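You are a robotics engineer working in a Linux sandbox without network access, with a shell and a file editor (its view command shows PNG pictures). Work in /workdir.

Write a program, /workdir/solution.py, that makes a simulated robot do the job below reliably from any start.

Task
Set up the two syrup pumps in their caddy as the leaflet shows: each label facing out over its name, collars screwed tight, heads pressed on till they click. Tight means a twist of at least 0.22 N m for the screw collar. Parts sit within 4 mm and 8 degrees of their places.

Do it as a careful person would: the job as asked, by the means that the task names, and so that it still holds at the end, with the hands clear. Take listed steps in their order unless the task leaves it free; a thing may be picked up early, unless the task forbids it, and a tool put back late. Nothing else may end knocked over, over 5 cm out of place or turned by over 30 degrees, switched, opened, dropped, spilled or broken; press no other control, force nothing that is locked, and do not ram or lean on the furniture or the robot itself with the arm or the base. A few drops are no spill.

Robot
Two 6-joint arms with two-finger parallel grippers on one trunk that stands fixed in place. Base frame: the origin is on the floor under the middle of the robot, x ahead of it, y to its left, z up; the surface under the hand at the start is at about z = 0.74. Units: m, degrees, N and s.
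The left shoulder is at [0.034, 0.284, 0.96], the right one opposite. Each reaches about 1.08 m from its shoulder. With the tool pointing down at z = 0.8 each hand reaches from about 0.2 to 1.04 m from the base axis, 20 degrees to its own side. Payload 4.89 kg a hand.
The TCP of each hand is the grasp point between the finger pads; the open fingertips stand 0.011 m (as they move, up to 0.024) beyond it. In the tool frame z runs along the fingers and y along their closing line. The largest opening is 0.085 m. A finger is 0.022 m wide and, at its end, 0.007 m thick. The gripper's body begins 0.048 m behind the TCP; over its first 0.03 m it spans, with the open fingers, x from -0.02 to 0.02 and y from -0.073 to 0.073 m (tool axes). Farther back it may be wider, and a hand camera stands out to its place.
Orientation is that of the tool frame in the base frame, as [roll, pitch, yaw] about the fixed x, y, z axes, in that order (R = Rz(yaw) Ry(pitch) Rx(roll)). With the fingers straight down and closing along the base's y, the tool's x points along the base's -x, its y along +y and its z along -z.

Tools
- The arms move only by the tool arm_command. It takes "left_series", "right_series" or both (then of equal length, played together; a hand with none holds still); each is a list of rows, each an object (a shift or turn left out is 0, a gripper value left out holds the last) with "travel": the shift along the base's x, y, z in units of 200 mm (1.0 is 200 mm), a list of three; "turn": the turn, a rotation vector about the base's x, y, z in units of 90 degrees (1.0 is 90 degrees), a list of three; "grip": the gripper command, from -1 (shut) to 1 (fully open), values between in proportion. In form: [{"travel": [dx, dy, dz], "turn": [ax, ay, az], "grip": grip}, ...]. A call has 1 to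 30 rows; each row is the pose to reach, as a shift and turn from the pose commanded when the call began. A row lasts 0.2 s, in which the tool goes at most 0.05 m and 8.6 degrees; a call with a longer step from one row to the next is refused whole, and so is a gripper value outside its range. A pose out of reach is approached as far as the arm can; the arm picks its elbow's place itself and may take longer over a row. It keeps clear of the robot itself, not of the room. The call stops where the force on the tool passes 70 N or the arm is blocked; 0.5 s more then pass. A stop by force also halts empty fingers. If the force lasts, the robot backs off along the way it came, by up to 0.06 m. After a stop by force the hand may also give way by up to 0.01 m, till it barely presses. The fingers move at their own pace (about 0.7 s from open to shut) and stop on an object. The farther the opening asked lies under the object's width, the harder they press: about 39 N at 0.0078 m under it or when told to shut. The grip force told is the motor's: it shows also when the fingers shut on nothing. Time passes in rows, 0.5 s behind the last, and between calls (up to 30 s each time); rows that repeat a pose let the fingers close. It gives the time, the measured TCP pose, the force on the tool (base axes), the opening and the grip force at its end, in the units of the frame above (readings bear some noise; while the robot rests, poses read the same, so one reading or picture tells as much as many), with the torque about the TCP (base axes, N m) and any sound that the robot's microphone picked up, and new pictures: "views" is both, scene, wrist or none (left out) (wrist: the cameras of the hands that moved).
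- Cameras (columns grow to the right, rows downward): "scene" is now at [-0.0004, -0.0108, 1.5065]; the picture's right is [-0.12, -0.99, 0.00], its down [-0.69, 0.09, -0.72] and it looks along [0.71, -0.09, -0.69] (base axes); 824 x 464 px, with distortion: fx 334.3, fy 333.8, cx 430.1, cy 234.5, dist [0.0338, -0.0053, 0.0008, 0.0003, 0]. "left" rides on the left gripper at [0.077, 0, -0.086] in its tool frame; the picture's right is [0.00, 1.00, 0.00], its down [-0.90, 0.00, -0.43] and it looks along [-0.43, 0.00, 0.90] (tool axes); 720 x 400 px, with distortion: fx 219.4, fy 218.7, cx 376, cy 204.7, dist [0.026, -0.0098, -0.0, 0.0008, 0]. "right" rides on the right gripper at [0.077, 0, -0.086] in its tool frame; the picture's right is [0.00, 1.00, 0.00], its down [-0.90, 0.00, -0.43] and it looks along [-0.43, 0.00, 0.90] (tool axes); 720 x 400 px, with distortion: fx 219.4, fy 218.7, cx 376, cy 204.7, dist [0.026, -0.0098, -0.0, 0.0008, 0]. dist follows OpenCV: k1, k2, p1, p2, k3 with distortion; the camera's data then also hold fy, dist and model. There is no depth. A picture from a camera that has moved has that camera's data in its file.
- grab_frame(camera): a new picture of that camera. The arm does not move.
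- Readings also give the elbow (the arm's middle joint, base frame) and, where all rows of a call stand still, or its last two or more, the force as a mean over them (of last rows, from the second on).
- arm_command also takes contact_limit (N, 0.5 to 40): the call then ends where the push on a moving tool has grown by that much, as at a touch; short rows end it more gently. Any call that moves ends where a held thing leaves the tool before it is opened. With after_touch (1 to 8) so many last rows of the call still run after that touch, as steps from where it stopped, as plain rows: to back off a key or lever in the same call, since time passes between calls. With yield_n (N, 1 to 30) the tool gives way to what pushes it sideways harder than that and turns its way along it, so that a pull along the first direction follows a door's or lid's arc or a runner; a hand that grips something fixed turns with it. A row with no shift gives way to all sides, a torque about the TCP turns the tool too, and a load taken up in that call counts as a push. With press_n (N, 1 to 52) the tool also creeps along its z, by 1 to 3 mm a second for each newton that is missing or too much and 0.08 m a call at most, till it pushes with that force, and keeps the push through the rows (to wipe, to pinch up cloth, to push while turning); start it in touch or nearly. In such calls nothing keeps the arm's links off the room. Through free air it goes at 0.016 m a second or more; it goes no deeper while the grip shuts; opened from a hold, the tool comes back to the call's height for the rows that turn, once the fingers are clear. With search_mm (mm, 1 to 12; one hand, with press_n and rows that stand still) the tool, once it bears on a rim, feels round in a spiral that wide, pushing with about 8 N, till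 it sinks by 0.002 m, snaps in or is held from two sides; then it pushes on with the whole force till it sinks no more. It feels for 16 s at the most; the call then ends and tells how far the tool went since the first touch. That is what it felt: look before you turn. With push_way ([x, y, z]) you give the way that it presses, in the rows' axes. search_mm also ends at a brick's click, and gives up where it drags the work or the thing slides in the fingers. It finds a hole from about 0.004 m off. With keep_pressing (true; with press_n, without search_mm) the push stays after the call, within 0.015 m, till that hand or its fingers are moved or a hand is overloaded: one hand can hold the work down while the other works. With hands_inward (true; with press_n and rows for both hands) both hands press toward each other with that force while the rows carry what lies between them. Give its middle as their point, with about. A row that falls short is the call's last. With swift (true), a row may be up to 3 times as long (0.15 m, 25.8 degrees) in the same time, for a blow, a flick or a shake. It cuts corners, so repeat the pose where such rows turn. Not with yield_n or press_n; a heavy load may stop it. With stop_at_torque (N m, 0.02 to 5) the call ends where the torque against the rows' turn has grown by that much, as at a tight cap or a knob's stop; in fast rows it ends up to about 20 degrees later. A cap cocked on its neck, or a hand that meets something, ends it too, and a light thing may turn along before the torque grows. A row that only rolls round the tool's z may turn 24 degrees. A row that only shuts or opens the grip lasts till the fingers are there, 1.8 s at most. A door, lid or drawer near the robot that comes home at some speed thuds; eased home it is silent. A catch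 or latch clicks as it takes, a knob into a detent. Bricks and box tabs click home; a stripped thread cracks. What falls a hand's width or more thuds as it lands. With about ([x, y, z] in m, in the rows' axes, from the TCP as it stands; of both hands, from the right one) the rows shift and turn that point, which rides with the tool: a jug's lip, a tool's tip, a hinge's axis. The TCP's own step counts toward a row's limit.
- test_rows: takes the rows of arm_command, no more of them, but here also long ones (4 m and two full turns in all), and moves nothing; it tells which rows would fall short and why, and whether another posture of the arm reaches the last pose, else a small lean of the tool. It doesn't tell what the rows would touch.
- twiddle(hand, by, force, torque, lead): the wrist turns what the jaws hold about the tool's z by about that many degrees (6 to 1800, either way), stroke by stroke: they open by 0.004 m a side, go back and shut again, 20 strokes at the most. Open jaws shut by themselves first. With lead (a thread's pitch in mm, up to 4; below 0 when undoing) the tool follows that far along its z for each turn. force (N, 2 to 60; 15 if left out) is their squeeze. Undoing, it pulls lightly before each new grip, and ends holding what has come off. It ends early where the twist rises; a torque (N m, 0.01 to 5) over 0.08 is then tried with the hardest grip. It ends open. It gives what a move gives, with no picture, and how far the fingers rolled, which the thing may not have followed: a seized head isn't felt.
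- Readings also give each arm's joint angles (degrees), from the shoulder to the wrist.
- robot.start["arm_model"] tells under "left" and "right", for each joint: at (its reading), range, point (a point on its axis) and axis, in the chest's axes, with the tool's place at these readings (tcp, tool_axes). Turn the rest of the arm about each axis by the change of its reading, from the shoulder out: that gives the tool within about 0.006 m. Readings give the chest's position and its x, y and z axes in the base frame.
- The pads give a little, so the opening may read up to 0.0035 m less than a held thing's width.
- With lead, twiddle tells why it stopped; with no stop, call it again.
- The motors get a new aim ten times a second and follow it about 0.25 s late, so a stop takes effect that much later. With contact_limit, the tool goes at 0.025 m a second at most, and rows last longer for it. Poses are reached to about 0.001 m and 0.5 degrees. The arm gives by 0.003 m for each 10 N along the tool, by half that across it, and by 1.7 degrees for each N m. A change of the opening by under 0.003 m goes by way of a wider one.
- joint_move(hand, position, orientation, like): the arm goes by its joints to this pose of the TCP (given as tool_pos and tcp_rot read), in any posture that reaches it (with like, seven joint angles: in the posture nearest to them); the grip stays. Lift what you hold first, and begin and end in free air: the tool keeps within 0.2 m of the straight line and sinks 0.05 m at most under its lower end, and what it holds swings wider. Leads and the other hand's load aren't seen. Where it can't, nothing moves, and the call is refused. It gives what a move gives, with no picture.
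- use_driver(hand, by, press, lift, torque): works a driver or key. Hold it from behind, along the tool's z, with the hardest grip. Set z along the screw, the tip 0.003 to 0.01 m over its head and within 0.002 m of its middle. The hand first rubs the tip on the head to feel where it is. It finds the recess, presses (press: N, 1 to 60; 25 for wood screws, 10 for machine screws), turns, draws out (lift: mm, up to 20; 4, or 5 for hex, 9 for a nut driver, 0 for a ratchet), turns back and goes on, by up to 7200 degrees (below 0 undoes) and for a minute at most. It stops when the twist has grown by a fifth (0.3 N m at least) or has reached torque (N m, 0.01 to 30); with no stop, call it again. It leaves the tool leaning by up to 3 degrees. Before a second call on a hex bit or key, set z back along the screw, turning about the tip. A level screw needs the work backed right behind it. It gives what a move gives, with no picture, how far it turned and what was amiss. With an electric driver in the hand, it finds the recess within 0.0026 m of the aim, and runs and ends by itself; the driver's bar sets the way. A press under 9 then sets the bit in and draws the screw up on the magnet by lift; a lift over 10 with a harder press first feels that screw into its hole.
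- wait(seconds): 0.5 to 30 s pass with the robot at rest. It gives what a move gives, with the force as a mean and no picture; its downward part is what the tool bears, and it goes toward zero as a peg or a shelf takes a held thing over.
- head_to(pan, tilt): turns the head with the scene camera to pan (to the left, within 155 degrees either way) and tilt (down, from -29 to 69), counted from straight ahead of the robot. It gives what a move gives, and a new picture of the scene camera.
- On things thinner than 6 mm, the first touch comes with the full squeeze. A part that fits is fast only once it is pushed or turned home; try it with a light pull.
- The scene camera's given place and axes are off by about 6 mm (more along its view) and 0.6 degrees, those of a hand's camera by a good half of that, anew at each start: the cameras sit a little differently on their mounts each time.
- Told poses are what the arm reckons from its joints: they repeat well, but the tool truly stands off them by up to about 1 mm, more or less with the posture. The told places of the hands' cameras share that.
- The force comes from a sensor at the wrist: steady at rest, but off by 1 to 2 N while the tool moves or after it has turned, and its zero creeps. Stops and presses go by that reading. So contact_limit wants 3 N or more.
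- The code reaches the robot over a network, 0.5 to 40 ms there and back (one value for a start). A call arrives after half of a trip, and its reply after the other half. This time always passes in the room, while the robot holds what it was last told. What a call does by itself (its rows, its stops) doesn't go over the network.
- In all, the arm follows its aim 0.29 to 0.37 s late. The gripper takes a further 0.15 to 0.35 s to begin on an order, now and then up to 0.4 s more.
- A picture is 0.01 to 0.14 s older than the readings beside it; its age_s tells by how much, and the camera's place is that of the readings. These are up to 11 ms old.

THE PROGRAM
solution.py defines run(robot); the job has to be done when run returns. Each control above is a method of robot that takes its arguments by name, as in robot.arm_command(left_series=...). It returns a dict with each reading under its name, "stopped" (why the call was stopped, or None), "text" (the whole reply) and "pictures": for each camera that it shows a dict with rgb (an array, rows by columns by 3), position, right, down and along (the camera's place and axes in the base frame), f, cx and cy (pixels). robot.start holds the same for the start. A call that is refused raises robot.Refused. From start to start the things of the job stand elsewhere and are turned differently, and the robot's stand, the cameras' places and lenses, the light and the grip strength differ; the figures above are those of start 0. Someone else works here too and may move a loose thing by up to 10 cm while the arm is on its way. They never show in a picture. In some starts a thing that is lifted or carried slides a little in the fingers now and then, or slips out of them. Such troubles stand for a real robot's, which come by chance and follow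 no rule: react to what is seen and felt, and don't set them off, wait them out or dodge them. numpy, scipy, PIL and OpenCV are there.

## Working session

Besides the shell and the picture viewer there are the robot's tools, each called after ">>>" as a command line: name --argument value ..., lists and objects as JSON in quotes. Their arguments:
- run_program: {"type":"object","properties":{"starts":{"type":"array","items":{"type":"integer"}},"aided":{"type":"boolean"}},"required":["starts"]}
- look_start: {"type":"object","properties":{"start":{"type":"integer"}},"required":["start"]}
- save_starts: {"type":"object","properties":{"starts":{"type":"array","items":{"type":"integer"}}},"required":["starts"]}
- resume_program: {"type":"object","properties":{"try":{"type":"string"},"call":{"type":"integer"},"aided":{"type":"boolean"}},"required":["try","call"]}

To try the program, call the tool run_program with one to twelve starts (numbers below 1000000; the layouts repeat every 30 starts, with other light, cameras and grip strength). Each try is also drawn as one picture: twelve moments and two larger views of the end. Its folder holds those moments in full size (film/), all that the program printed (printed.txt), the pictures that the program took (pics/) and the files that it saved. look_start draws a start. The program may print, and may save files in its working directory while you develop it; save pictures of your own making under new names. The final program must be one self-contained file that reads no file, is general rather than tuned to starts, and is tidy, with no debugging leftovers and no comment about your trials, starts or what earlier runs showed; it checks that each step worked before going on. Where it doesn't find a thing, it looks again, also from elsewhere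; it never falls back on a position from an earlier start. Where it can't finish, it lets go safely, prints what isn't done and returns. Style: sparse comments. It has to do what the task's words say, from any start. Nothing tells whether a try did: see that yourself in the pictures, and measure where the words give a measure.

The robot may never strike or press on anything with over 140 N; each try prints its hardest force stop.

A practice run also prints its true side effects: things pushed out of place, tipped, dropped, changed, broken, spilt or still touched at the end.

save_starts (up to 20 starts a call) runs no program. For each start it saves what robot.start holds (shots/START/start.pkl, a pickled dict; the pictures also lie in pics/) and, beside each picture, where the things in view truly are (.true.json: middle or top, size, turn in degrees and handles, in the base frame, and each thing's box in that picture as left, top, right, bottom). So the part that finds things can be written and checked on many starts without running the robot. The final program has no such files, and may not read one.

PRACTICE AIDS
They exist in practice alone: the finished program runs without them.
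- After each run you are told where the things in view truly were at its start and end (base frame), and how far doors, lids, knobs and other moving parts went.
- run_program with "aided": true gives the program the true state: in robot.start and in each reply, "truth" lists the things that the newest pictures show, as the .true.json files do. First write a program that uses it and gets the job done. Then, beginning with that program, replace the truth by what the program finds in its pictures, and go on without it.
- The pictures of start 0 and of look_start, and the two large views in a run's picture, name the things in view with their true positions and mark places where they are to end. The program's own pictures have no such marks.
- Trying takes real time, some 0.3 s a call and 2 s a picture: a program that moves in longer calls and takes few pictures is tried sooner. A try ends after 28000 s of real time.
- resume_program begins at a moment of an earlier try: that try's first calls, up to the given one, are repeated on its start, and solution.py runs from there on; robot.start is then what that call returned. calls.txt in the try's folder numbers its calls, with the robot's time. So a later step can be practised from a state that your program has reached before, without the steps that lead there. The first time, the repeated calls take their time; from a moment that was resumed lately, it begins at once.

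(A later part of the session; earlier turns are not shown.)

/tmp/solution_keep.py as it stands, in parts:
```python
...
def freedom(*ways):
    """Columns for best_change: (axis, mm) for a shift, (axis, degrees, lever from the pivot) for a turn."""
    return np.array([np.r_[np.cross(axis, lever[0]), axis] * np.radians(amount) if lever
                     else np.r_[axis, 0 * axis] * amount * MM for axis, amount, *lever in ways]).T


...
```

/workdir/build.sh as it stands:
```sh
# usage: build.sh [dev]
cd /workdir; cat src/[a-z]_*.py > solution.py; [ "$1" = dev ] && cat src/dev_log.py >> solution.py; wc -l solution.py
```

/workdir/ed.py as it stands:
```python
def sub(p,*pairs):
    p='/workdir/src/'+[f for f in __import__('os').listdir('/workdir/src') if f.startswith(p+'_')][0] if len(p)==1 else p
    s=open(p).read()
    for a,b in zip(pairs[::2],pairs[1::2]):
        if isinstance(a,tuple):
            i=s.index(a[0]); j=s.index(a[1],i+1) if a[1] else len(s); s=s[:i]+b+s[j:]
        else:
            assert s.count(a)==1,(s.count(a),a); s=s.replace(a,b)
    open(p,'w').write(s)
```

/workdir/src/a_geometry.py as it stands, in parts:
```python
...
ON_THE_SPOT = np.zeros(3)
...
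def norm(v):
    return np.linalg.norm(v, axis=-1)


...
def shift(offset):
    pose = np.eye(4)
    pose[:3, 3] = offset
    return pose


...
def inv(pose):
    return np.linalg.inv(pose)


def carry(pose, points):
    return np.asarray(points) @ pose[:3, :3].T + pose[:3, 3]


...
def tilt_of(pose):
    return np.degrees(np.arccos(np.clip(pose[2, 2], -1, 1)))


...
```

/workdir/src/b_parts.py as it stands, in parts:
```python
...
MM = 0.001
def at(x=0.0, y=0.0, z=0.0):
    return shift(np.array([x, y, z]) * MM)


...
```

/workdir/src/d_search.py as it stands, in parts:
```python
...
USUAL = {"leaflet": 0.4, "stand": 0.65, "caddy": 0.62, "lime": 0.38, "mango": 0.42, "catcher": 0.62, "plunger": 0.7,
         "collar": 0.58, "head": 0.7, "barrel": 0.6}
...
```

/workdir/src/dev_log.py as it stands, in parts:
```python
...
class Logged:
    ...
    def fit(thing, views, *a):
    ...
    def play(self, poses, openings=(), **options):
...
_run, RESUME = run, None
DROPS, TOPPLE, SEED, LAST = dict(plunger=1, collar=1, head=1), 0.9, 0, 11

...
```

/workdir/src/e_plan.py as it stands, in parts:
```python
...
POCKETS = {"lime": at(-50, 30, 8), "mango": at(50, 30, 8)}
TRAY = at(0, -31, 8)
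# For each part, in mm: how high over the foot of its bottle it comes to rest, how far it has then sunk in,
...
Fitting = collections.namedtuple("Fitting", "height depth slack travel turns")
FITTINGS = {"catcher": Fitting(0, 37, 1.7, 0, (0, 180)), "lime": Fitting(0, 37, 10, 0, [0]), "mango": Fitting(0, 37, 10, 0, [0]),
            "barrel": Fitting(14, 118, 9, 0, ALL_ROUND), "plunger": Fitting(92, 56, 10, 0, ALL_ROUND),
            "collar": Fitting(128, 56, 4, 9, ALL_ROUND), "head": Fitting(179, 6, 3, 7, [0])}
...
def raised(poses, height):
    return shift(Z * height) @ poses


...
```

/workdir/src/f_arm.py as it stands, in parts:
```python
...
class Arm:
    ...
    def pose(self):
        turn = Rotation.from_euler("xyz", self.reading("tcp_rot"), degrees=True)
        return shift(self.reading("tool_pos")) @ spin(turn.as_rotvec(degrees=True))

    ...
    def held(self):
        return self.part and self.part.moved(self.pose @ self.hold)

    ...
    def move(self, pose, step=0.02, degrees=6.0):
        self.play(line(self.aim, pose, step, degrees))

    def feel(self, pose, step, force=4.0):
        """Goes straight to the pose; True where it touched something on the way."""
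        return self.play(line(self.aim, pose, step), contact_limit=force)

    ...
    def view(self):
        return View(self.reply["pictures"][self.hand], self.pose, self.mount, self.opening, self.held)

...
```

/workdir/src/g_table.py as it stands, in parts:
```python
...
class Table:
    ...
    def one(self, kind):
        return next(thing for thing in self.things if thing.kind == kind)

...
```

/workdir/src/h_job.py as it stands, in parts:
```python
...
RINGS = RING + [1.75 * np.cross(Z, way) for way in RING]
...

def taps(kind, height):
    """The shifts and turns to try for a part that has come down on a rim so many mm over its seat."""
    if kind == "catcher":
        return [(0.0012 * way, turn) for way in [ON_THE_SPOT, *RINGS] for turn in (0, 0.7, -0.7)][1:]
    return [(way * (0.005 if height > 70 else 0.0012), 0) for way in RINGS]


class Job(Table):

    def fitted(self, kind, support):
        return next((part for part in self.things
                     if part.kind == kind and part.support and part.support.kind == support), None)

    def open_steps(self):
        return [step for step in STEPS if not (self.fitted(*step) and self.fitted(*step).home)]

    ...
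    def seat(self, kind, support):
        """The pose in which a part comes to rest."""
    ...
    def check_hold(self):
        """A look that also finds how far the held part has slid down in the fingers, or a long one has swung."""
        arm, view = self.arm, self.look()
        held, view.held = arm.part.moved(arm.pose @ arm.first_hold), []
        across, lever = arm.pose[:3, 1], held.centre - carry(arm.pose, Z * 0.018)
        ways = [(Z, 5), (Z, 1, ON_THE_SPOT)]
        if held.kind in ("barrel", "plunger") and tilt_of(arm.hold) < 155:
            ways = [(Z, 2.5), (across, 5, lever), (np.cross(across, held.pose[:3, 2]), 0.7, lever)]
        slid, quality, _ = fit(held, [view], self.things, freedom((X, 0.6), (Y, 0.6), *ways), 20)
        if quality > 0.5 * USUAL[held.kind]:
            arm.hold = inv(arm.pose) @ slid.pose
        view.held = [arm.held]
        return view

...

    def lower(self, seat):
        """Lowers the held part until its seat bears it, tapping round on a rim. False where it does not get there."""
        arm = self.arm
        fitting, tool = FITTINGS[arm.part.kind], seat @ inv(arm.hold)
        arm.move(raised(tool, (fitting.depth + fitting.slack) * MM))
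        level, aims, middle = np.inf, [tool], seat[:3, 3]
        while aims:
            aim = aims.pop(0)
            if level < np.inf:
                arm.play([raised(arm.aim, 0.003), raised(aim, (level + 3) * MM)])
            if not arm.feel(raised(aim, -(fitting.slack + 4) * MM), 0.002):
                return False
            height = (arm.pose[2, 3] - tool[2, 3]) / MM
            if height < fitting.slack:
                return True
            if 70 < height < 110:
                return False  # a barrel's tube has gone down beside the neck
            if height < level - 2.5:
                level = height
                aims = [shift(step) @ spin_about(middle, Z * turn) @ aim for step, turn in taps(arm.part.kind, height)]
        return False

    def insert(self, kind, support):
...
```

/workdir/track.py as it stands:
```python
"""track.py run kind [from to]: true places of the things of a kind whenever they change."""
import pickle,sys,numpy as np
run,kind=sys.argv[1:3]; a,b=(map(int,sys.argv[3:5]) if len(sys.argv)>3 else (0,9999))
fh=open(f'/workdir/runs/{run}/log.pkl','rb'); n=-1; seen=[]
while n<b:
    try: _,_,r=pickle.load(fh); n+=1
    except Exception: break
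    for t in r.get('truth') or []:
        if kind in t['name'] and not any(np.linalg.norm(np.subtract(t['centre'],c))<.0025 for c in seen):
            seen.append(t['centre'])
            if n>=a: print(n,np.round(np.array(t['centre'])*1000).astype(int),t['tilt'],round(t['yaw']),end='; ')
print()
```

```bash
cd /workdir && cat tt.sh; grep -n "INSERT catcher" runs/020_start138/trace.txt; awk '/INSERT catcher/{f=1} f{print; n++} n>34{exit}' runs/020_start138/trace.txt | cut -c1-190; python track.py 020_start138 catcher | head -30
```

```text
# usage: tt.sh run from to [grep -v pattern]
awk -v a=$2 -v b=$3 '$1>=a && $1<=b' /workdir/runs/$1/trace.txt | grep -v "${4:-zzzz}" | sed 's/  */ /g; s/check_hold/hold/; s/fit refit/re/; s/moved //; s/fit //; s/\[ /[/g; s/ \]/]/g; s/: the force on the tool change.*/ TOUCH/' | cut -c1-170
55:39 INSERT catcher caddy t=107.9
39 INSERT catcher caddy t=107.9
40   . carry_over/travel r 111.0 [ 748.8 -132.2  832. ] F [ 0.   0.1 -0.7] T [-0.02, 0.01, 0.01] g 54.0 21.6  
41   . look/look r 111.8 [ 748.5 -132.   832. ] F [-0.1  0.1 -0.6] T [-0.01, 0.0, 0.0] g 54.0 21.4  
41   fit check_hold catcher q 0.67 seen 88 moved [-0.   1.5 -1.7] [0.  0.  0.1] err [-1.4 -1.3 -1.4] yaw -0 tilt 0.2/0
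41   fit refit caddy q 0.48 seen 298 moved [-1.1  0.7  0. ] [ 0.   0.  -0.3] err [-0.7  0.4  0.5] yaw -0 tilt 0.0/0
42   . lower/move r 113.1 [ 747.7 -132.5  815.6] F [-0.1 -0.2 -0.5] T [0.05, -0.01, 0.02] g 54.0 21.8  
43   . lower/feel r 118.0 [ 747.7 -132.7  778.9] F [ 0.1  0.  -0.4] T [0.0, 0.01, 0.0] g 54.0 21.8  d): the force on the tool change
44   . insert/lower r 119.1 [ 748.1 -132.3  782. ] F [ 0.2  0.  -1.1] T [0.0, 0.02, -0.03] g 54.0 22.2  
45   . lower/feel r 120.7 [ 747.5 -132.6  778. ] F [0.3 0.3 0.7] T [-0.04, 0.04, 0.01] g 54.0 21.7  ): the force on the tool changed
46   . settle/grip r 122.1 [ 747.5 -132.4  778. ] F [-0.1 -0.1  0.9] T [0.01, -0.01, 0.02] g 66.1 0.1  
47   . settle/move r 123.3 [ 747.  -132.6  813.3] F [-0.2  0.3  0.1] T [-0.05, -0.02, 0.01] g 66.1 0.1  
48   . settle/look r 124.1 [ 747.1 -132.6  813.2] F [-0.4  0.2  0.6] T [-0.02, -0.07, 0.01] g 66.1 0.0  
48   fit refit catcher q 0.50 seen 100 moved [ 0.2 -1.9  0. ] [0.  0.  0.9] err [-1.4 -2.9 -3.5] yaw -179 tilt 0.0/2
48 ADVANCE lime caddy t=124.1
48 GRASP lime@[ 874. -376.  806.] right 0.0 tilt 0 t=124.1
49   . grasp/travel r 129.5 [ 837.5 -305.7  918. ] F [0.3 0.5 0.4] T [-0.06, 0.15, 0.16] g 42.2 0.0  
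50   . grasp/travel r 131.9 [ 874.5 -376.9  961. ] F [0.3 0.  0.9] T [0.02, 0.16, 0.19] g 42.2 0.1  
51   . look/look r 132.7 [ 874.4 -376.8  960.9] F [0.4 0.1 0.6] T [0.02, 0.19, 0.19] g 42.2 0.0  
51   fit refit lime q 0.52 seen 38 moved [ 1.2 -1.2  0. ] [0.  0.  0.1] err [-0.3  0.3  0. ] yaw -0 tilt 0.0/0
52   . grasp/travel r 133.8 [ 876.1 -377.8  920.6] F [ 0.2 -0.6  0.8] T [0.09, 0.14, 0.21] g 42.2 0.1  
53   . look/look r 134.6 [ 875.9 -377.4  921. ] F [0.3 0.1 0.9] T [0.02, 0.16, 0.2] g 42.2 0.1  
53   fit refit lime q 0.51 seen 44 moved [0.2 0.3 0. ] [0.  0.  0.1] err [-0.1  0.6  0. ] yaw -0 tilt 0.0/0
54   . grasp/move r 135.6 [ 876.1 -377.4  916.7] F [0.3 0.1 1.1] T [0.02, 0.16, 0.2] g 42.2 0.0  
55   . grasp/feel r 138.4 [ 875.8 -377.3  876. ] F [ 0.  -0.1  0.7] T [0.02, 0.0, 0.0] g 42.2 0.1  
56   . take/grip r 139.8 [ 875.9 -377.4  876.1] F [-0.2  0.1 -0.1] T [-0.03, -0.01, 0.01] g 30.4 21.5  
57   . pick/move r 141.2 [ 875.5 -377.5  921.1] F [ 0.4 -0.1 -3.8] T [0.03, 0.05, -0.02] g 30.4 21.5  
57 ADVANCE lime caddy t=141.2
57 INSERT lime caddy t=141.2
58   . carry_over/travel r 144.9 [807.8 -80.4 941.9] F [ 0.1 -0.1 -3.2] T [0.03, 0.01, -0.04] g 30.4 21.7  
59   . look/look r 145.7 [808.  -80.4 941. ] F [ 0.1 -0.1 -3.9] T [0.01, 0.0, -0.03] g 30.4 21.7  
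59   fit check_hold lime q 0.33 seen 34 moved [-0.1 -0.1 -1.1] [-0.   0.   0.1] err [-1.1  0.7 -1.2] yaw 0 tilt 0.1/0
59   fit refit caddy q 0.66 seen 227 moved [ 1.1 -1.   0. ] [0.  0.  0.6] err [ 0.5 -0.6  0.5] yaw 0 tilt 0.0/0
60   . lower/move r 147.0 [808.9 -80.9 932.3] F [ 0.3  0.3 -3. ] T [-0.04, 0.02, -0.02] g 30.4 21.7  
61   . lower/feel r 152.0 [808.4 -80.8 888.9] F [ 0.  -0.7 -3.6] T [0.11, -0.01, 0.0] g 30.4 22.0  
62   . lower/feel r 153.6 [808.9 -80.4 884.1] F [ 0.   0.2 -3.1] T [-0.05, 0.01, -0.01] g 30.4 21.9  ): the force on the tool changed
0 [569   1 748] 0 101; 39 [569   1 793] 0 101; 40 [ 750 -130  813] 0 91; 42 [ 748 -130  797] 0 91; 43 [ 749 -130  760] 2 91; 44 [ 749 -130  764] 2 92; 
```

```bash
cd /workdir && for d in runs/01[6789]* runs/020*; do echo -n "${d:5} "; awk '/INSERT catcher/{f=1;next} /ADVANCE/{f=0} f&&/lower\/feel/{gsub(/[\[\]]/," "); printf "%s(%s) ", $8,$12} f&&/check_hold/{gsub(/[\[\]]/," "); printf "e=%s,%s,%s ", $17,$18,$19} f&&/refit caddy/{gsub(/[\[\]]/," "); printf "c=%s,%s | ", $17,$18}' $d/trace.txt | cut -c1-200; echo; done | grep -v '^$'
```

```text
016_start0 
017_start24 e=0.,0.,-0.3 c=-0.7,0.4 | 779.8(0.2) 780.(0.4) 779.9(0.7) 779.9(0.2) 780.(0.7) 779.8(1.1) 780.(0.8) 780.(0.5) 779.7(0.6) 779.6(0.9) 
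017_start25 e=-1.1,0.5,-0.5 c=0.7,0.9 | 774.8(0.4) 
017_start61 e=0.1,-0.5,-0.7 c=0.3,0.7 | 776.8(-0.5) 
017_start62 e=0.6,0.,-0.5 c=-0.7,1.1 | 776.(0.3) 
017_start65 e=-0.1,0.4,-1. c=-0.6,1.2 | 775.4(1.5) 
017_start66 e=-2.2,1.7,-2.8 c=0.3,-0.3 | 774.7(0.2) 
017_start69 e=-0.2,0.1,-2.7 c=0.8,0.3 | 780.4(0.2) 780.3(1.1) 780.2(1.) 780.2(0.4) 780.2(1.2) 780.1(0.7) 780.3(0.4) 780.(0.5) 780.1(0.8) 780.1(0.9) 780.(1.1) 780.1(0.7) 780.2(1.2) e=0.1,0.4,-3. c=1.,0.3 | 780.1(0
017_start78 e=-0.1,-0.,0.4 c=2.1,1. | 774.9(0.1) 
018_start31 e=-0.3,0.3,-0.5 c=0.6,-0.5 | 781.9(1.3) 781.4(0.6) 781.8(1.) 782.(0.3) 781.4(-0.1) 779.7(1.6) 781.6(0.9) 781.3(-0.1) 782.3(0.4) 779.9(1.2) 782.1(0.9) 781.9(1.4) 782.1(1.3) e=0.5,-0.4,-0.7 c=0.5,-0.4 |
018_start32 e=0.2,-0.4,-1.3 c=-0.8,1.5 | 775.8(0.) 
018_start33 e=-1.1,-0.5,-0.2 c=-1.5,-0.9 | 775.9(0.3) 
018_start34 e=0.1,-0.5,0.8 c=-1.5,0.5 | 775.6(1.) 
018_start35 e=-1.4,0.4,-1.2 c=-0.1,0.5 | 780.1(0.5) 780.6(0.4) 775.6(2.4) 
018_start39 e=-0.,0.7,-0.6 c=0.2,0.6 | 778.4(0.6) 
019_start105 e=-0.1,0.6,-0.5 c=1.4,0.1 | 775.3(0.2) 
019_start106 e=-0.2,0.5,-0.1 c=-0.,-1.5 | 775.6(0.6) 
019_start107 e=-0.,0.6,-0.8 c=-1.,1.1 | 775.4(0.9) 
019_start119 e=0.9,-0.1,-0.1 c=1.1,0.5 | 775.1(0.6) 
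019_start90 e=-0.1,-0.1,0. c=2.,-0.9 | 780.4(-0.4) 781.6(0.) 775.1(0.7) 
019_start91 e=0.6,0.5,0.9 c=0.2,2. | 812.(1.3) 812.2(1.2) 775.(0.7) 
019_start93 e=0.6,-1.6,0.2 c=-1.,-0.7 | 781.1(1.2) 781.3(0.9) 781.(1.1) 775.5(0.4) 
019_start99 e=-0.3,0.7,-1. c=0.8,0.7 | 775.(0.2) 
020_start122 e=0.7,-0.3,-0.8 c=-0.2,0.9 | 775.1(0.5) 
020_start124 e=-0.2,-0.1,-0. c=-0.8,0.6 | 775.5(0.1) 
020_start126 e=0.2,1.,1. c=0.9,0.7 | 775.3(0.) 
020_start128 e=0.1,0.7,-0.5 c=0.3,1.4 | 775.8(0.2) 
020_start130 e=0.8,-0.6,-3.6 c=-0.1,1. | 775.4(1.4) 775.4(0.4) 
020_start132 e=-0.1,-0.2,-0.3 c=1.2,0.4 | 775.4(0.7) 
020_start134 e=0.3,-0.5,-0.7 c=0.5,1.2 | 775.7(-0.2) 
020_start138 e=-1.4,-1.3,-1.4 c=-0.7,0.4 | 778.9(-0.4) 778.(0.7) awk: fatal: cannot open file `runs/016_start0/trace.txt' for reading: No such file or directory
```

```bash
cd /workdir && cp -r src old/src_020 && cat > /tmp/e.py <<'EOF'
import sys; sys.path.insert(0,'/workdir')
from ed import sub
sub('h',
('def taps(kind, height):','class Job'),
'''def taps(kind, seat, height):
    """The shifts and turns to try for a part that has come down on a rim so many mm over its seat."""
    if kind != "catcher":
        return [(way * (0.005 if height > 70 else 0.0012), 0) for way in RINGS]
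    grid = sorted(itertools.product((0, 1, -1, 2, -2), (0, 1, -1), (0, 1, -1)),
                  key=lambda steps: norm(np.multiply(steps, (0.9, 1, 1.1))))
    return [(seat[:3, :2] @ (0.0016 * along, 0.0013 * across), 0.7 * turn) for along, across, turn in grid[1:]]


''',
('        across, lever = arm.pose[:3, 1]','        view.held = [arm.held]'),
'''        across, lever = arm.pose[:3, 1], held.centre - carry(arm.pose, Z * 0.017)
        ways = [(Z, 5), (Z, 1, ON_THE_SPOT)]
        if held.kind in ("barrel", "plunger") and tilt_of(arm.hold) < 155:
            ways = [(Z, 2.5), (across, 5, lever), (np.cross(across, held.pose[:3, 2]), 0.7, lever)]
        slid, quality, _ = fit(held, [view], self.things, freedom((X, 0.6), (Y, 0.6), *ways), 20)
        if held.kind == "head":
            ways = freedom((X, 0.6), (Y, 0.6), (Z, 3), (Z, 1.5, ON_THE_SPOT), (across, 8, lever))
            swung, better, _ = fit(fit(held, [view], self.things, ways, 20)[0], [view], self.things, ways, 8)
            if better > quality + 0.035:
                slid, quality = swung, better
        if quality > 0.5 * USUAL[held.kind]:
            arm.hold = inv(arm.pose) @ slid.pose
''',
'''finds how far the held part has slid down in the fingers, or a long one has swung."""''',
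'''finds how far the held part has slid down or swung in the fingers."""''',
'''    def lower(self, seat):''',
'''    def gauge(self, tool):
        """Corrects the height of the pose that seats the catcher, by setting it on the tray's front lip."""
        arm, ahead = self.arm, shift(-0.005 * self.one("caddy").pose[:3, 1]) @ tool
        arm.play([raised(ahead, height) for height in (0.05, 0.045, 0.035, 0.025, 0.018)])
        if arm.feel(raised(ahead, -0.003), 0.002):
            tool = raised(tool, min(arm.pose[2, 3] - LIP - tool[2, 3], 0.004))
        arm.play([raised(arm.aim, 0.004), raised(tool, LIP + 0.005)])
        return tool

    def lower(self, seat):''',
'''        arm.move(raised(tool, (fitting.depth + fitting.slack) * MM))
''',
'''        if arm.part.kind == "catcher":
            tool = self.gauge(tool)
        else:
            arm.move(raised(tool, (fitting.depth + fitting.slack) * MM))
''',
'taps(arm.part.kind, height)]','taps(arm.part.kind, seat, height)]')
sub('e','TRAY = at(0, -31, 8)','TRAY, LIP = at(0, -31, 8), 0.005','Fitting(0, 37, 1.7, 0, (0, 180))','Fitting(0, 37, 1.4, 0, (0, 180))')
sub('/workdir/src/dev_log.py','dict(plunger=1, collar=1, head=1), 0.9','{}, 0.9')
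EOF
python /tmp/e.py; cat src/a_geometry.py | head -70; cat sim.py | head -80; awk '/INSERT catcher/{f=1} f{print; n++} n>14{exit}' runs/017_start69/trace.txt | cut -c1-190;  python track.py 017_start69 catcher | cut -c1-600
```

```text
"""Sets up two syrup pumps in their caddy, in the order of the leaflet."""
import collections
import contextlib
import copy
import functools
import itertools

import cv2
import numpy as np
from scipy import fft, ndimage
from scipy.spatial.transform import Rotation

TABLE = 0.74
X, Y, Z = np.eye(3)
ON_THE_SPOT = np.zeros(3)
HANDS = ("right", "left")
SIDE = {"right": -1.0, "left": 1.0}


class Trouble(Exception):
    """A step did not work."""


class NoWay(Trouble):
    """The arm has no way to do a move, and has not begun it."""


# ---------------------------------------------------------------- geometry

def norm(v):
    return np.linalg.norm(v, axis=-1)


def unit(v):
    return v / np.maximum(norm(v), 1e-12)[..., None]


def wrap(degrees):
    return (degrees + 180.0) % 360.0 - 180.0


def shift(offset):
    pose = np.eye(4)
    pose[:3, 3] = offset
    return pose


def spin(rotvec):
    """Pose turned by a rotation vector in degrees."""
    pose = np.eye(4)
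    pose[:3, :3] = cv2.Rodrigues(np.radians(np.asarray(rotvec, float)))[0]
    return pose


def spin_about(point, rotvec):
    return shift(point) @ spin(rotvec) @ shift(-np.asarray(point))


def on_table(x, y, yaw):
    return shift([x, y, TABLE]) @ spin(Z * yaw)


def inv(pose):
    return np.linalg.inv(pose)


def carry(pose, points):
    return np.asarray(points) @ pose[:3, :3].T + pose[:3, 3]


"""Decision logic on a kinematic stand-in."""
from dev import *
class Fake:
    class Refused(Exception): pass
    def __init__(s):
        s.p={h:shift([.42,.57*SIDE[h],1.1])@DOWN for h in HANDS}; s.g={h:.085 for h in HANDS}; s.t=0; s.start=s.rep(); s.bad=0
    def rep(s):
        r=dict(stopped=getattr(s,'stop',None),heard='snap',text='')
        for h in HANDS: r.update({h+'_tool_pos':s.p[h][:3,3],h+'_tcp_rot':Rotation.from_matrix(s.p[h][:3,:3]).as_euler('xyz',degrees=True),h+'_finger_gap':s.g[h],h+'_force':[0,0,0],h+'_wrist_torque':[0,0,s.t*(s.g[h]==getattr(s,'w',0))]})
        return r
    def arm_command(s,**k):
        for h in HANDS:
            p0=s.p[h]
            for r in k.get(h+'_series',[]):
                q=spin(np.array(r['turn'])*90)@p0; q[:3,3]=p0[:3,3]+np.array(r['travel'])*.2; m=3 if k.get('swift') else 1
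                assert apart(q,s.p[h])<=.05*m and norm(turn_between(q,s.p[h]))<=8.6*m,(apart(q,s.p[h]),norm(turn_between(q,s.p[h])))
                if np.isnan(solve_arm(h,q)[0]).any():
                    f=sys._getframe(2); f=f.f_back if f.f_code.co_name in('move','feel') else f; s.out.append('UNREACH:'+f.f_code.co_name) if not s.out or 'UNR' not in s.out[-1] else 0
                s.p[h]=q; s.t+=.2
                if 'grip' in r: s.g[h]=(r['grip']+1)*.0425 if r['grip']>-1 else s.w
        s.t+=.5; s.stop='asked' if 'stop_at_torque' in k else None; return s.rep()
Arm.look=lambda s: type('V',(),{})()
class Sim(Job):
    def explore(s): s.edge,s.things,s.clutter=s.world
    def look(s): return s.arm.look()
    def refit(s,*a): return True
    def check_hold(s): pass
    def read(s,*a): pass
    def find(s,t):
        if t.pose is None: return False
        if t.kind=='head' and 20<tilt_of(t.pose)<50: t.pose=on_table(*t.pose[:2,3],yaw_of(t.pose))
        return True
    def lower(s,seat): s.arm.move(seat@inv(s.arm.hold)); return True
    def inspect(s,*a): return True
    def grasp(s,part,move):
        R=s.arm.robot; R.w=move.grasp.width; R.out.append(f'{part.kind[:3]}:{move.hand[0]}{move.cost:.1f}'+(f'/{180-tilt_of(move.grasp.pose):.0f}' if tilt_of(move.grasp.pose)<179 else '')); super().grasp(part,move)
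    def put_down(s,*a): s.arm.robot.out.append(f'DOWN{tilt_of(a[0][0]):.0f}'+'?'*(len(a[0])>1)); return super().put_down(*a)
def go(i,seed=None):
    R=Fake(); R.out=[]; J=Sim(R); J.world=W=world(i); t0=time.time()
    if seed is not None:
        rng=np.random.default_rng(seed*100+i)
        for t in W[1]:
            if t.kind in FITTINGS and t.kind!='plunger' and rng.random()<.5:
                for _ in range(20):
                    P=shift(spin(Z*rng.uniform(0,360))[:3,0]*rng.uniform(.03,.1))@spin_about(t.centre,Z*rng.uniform(-30,30))@t.pose; c=t.moved(P).centre
                    if Room([o for o in W[1] if o is not t]+W[2]).clearance(t.solids,P[None])[0]>.01 and c[0]>W[0]+.04 and min(distance_from(h,c) for h in HANDS)<1.0: t.pose=P; break
    c0=next(t for t in W[1] if t.kind=='caddy').pose
    Job.work.__globals__['print']=lambda *a: R.out.append('['+str(a[0])+']')
    try: J.work()
    except Trouble as e: R.out.append('CRASH '+str(e))
    c1=J.one('caddy').pose
    return J,R,f'{i:2d} '+('FAIL ' if J.open_steps() else '')+(f'DRAG{apart(c0,c1)*1000:.0f}/{turn_between(c0,c1)[2]:.0f} ' if c0 is not c1 else '')+' '.join(k for k,_ in itertools.groupby(R.out))+f' {R.t:.0f}s cpu{time.time()-t0:.0f}'
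if __name__=='__main__':
    for i in map(int,sys.argv[1:]): print(go(i)[2],flush=True)
39 INSERT catcher caddy t=108.2
40   . carry_over/travel r 109.6 [716.4  22.  821.5] F [-0.7  0.6 -1.4] T [-0.1, -0.08, -0.01] g 54.0 22.2  
40 DROP catcher [716.3  22.1 802.4]
41   . carry_over/travel r 111.5 [716.7  21.9 821.8] F [-0.2  0.5 -0.8] T [-0.08, -0.01, -0.02] g 73.9 0.1  
42   . carry_over/travel r 112.4 [716.2  21.9 851.3] F [-0.3  0.1 -1. ] T [-0.02, -0.02, -0.03] g 73.9 0.0  
43   . carry_over/travel r 114.5 [716.2  22.  851.9] F [-0.5  0.1 -0.9] T [-0.02, -0.06, -0.02] g 0.0 17.5  
43 TROUBLE the catcher slipped out of the fingers
43 ADVANCE catcher caddy t=114.5
43 FIND catcher@[716.  22. 833.] t=114.5
44   . look_from/travel r 118.8 [682.9  22.5 993.8] F [-2.4  0.5 -0.3] T [-0.24, -0.34, -0.01] g 0.0 17.1  
45   . look_from/look r 119.7 [683.2  22.4 993.6] F [-2.2  0.4 -0.8] T [-0.21, -0.31, -0.01] g 0.0 17.2  
46   . look_from/travel r 123.3 [702.9  56.4 994. ] F [-4.1  1.1  0.2] T [-0.44, -0.58, 0.02] g 0.0 17.6  
47   . look_from/look r 124.2 [703.   56.3 994. ] F [-4.3  1.   0.1] T [-0.41, -0.62, 0.02] g 0.0 16.8  
48   . look_from/travel r 129.4 [734.7  51.1 994.2] F [-1.2  0.7 -0.3] T [-0.16, -0.17, 0.0] g 0.0 17.4  
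49   . look_from/travel r 132.7 [754.   48.6 994. ] F [-0.3  0.4 -0.6] T [-0.06, -0.03, -0.01] g 0.0 16.7  
0 [669  49 748] 0 -26; 39 [669  48 793] 0 -26; 40 [715  23 803] 0 -48; 41 [719  24 756] 6 -53; 60 [718  24 801] 6 -53; 61 [809 -30 813] 12 -90; 63 [809 -30 799] 12 -90; 64 [809 -30 762] 12 -90; 65 [810 -30 765] 12 -90; 85 [807 -29 765] 11 -90; 90 [809 -30 816] 11 -90; 119 [638  30 791] 11 -90; 121 [638  29 769] 11 -90; 122 [638  30 753] 11 -90; 123 [637  30 748] 0 -90; 155 [809 -30 796] 0 -90; 156 [809 -30 756] 0 -90; 
```

```bash
cd /workdir && cat > /tmp/e.py <<'EOF'
import sys; sys.path.insert(0,'/workdir')
from ed import sub
sub('h',
('    def gauge(self, tool):','        level, aims, middle'),
'''    def gauge(self, tool):
        """Sets the catcher on the tray's front lip, to feel how much higher than in this pose it will be seated."""
        arm, ahead = self.arm, shift(-0.005 * self.one("caddy").pose[:3, 1]) @ tool
        arm.play([raised(ahead, height) for height in (0.05, 0.045, 0.035, 0.025, 0.018)])
        arm.feel(raised(ahead, -0.005), 0.002)
        error = arm.pose[2, 3] - LIP - tool[2, 3]
        arm.play([raised(arm.aim, 0.004), raised(tool, error + LIP + 0.004)])
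        return error

    def lower(self, seat):
        """Lowers the held part until its seat bears it, tapping round on a rim. False where it does not get there."""
        arm = self.arm
        fitting, tool = FITTINGS[arm.part.kind], seat @ inv(arm.hold)
        if arm.part.kind != "catcher":
            arm.move(raised(tool, (fitting.depth + fitting.slack) * MM))
        elif (error := self.gauge(tool)) < 0.004:
            tool = raised(tool, error)
        else:
            return False
''')
EOF
python /tmp/e.py; bash build.sh dev; export OMP_NUM_THREADS=1 OPENBLAS_NUM_THREADS=1; python sim.py 0 5; df -h /workdir | tail -1; du -sh runs
```

```text
2038 solution.py
 0 DRAG30/0 bar:r0.6/80 DOWN85 cad:r0.1 cat:r3.7 lim:r0.8/30 man:r0.3/15 bar:r0.3/45 bar:r0.7/45 plu:l0.4/15 plu:r0.5/15 col:r1.1/15 col:l0.5 col:r1.1/15 col:r0.5 hea:r0.3/15 hea:r0.4/15 351s cpu15
 5 cat:r1.6 lim:r0.0 man:r0.3 bar:l3.0/60 bar:l1.6/120 DOWN85 bar:l0.3/45 plu:r0.3 plu:l0.5/15 col:r0.2 col:r0.6 hea:r0.0 hea:r0.3/15 302s cpu12
/dev/vda        252G  6.6G   75G   9% /
5.0G	runs
```

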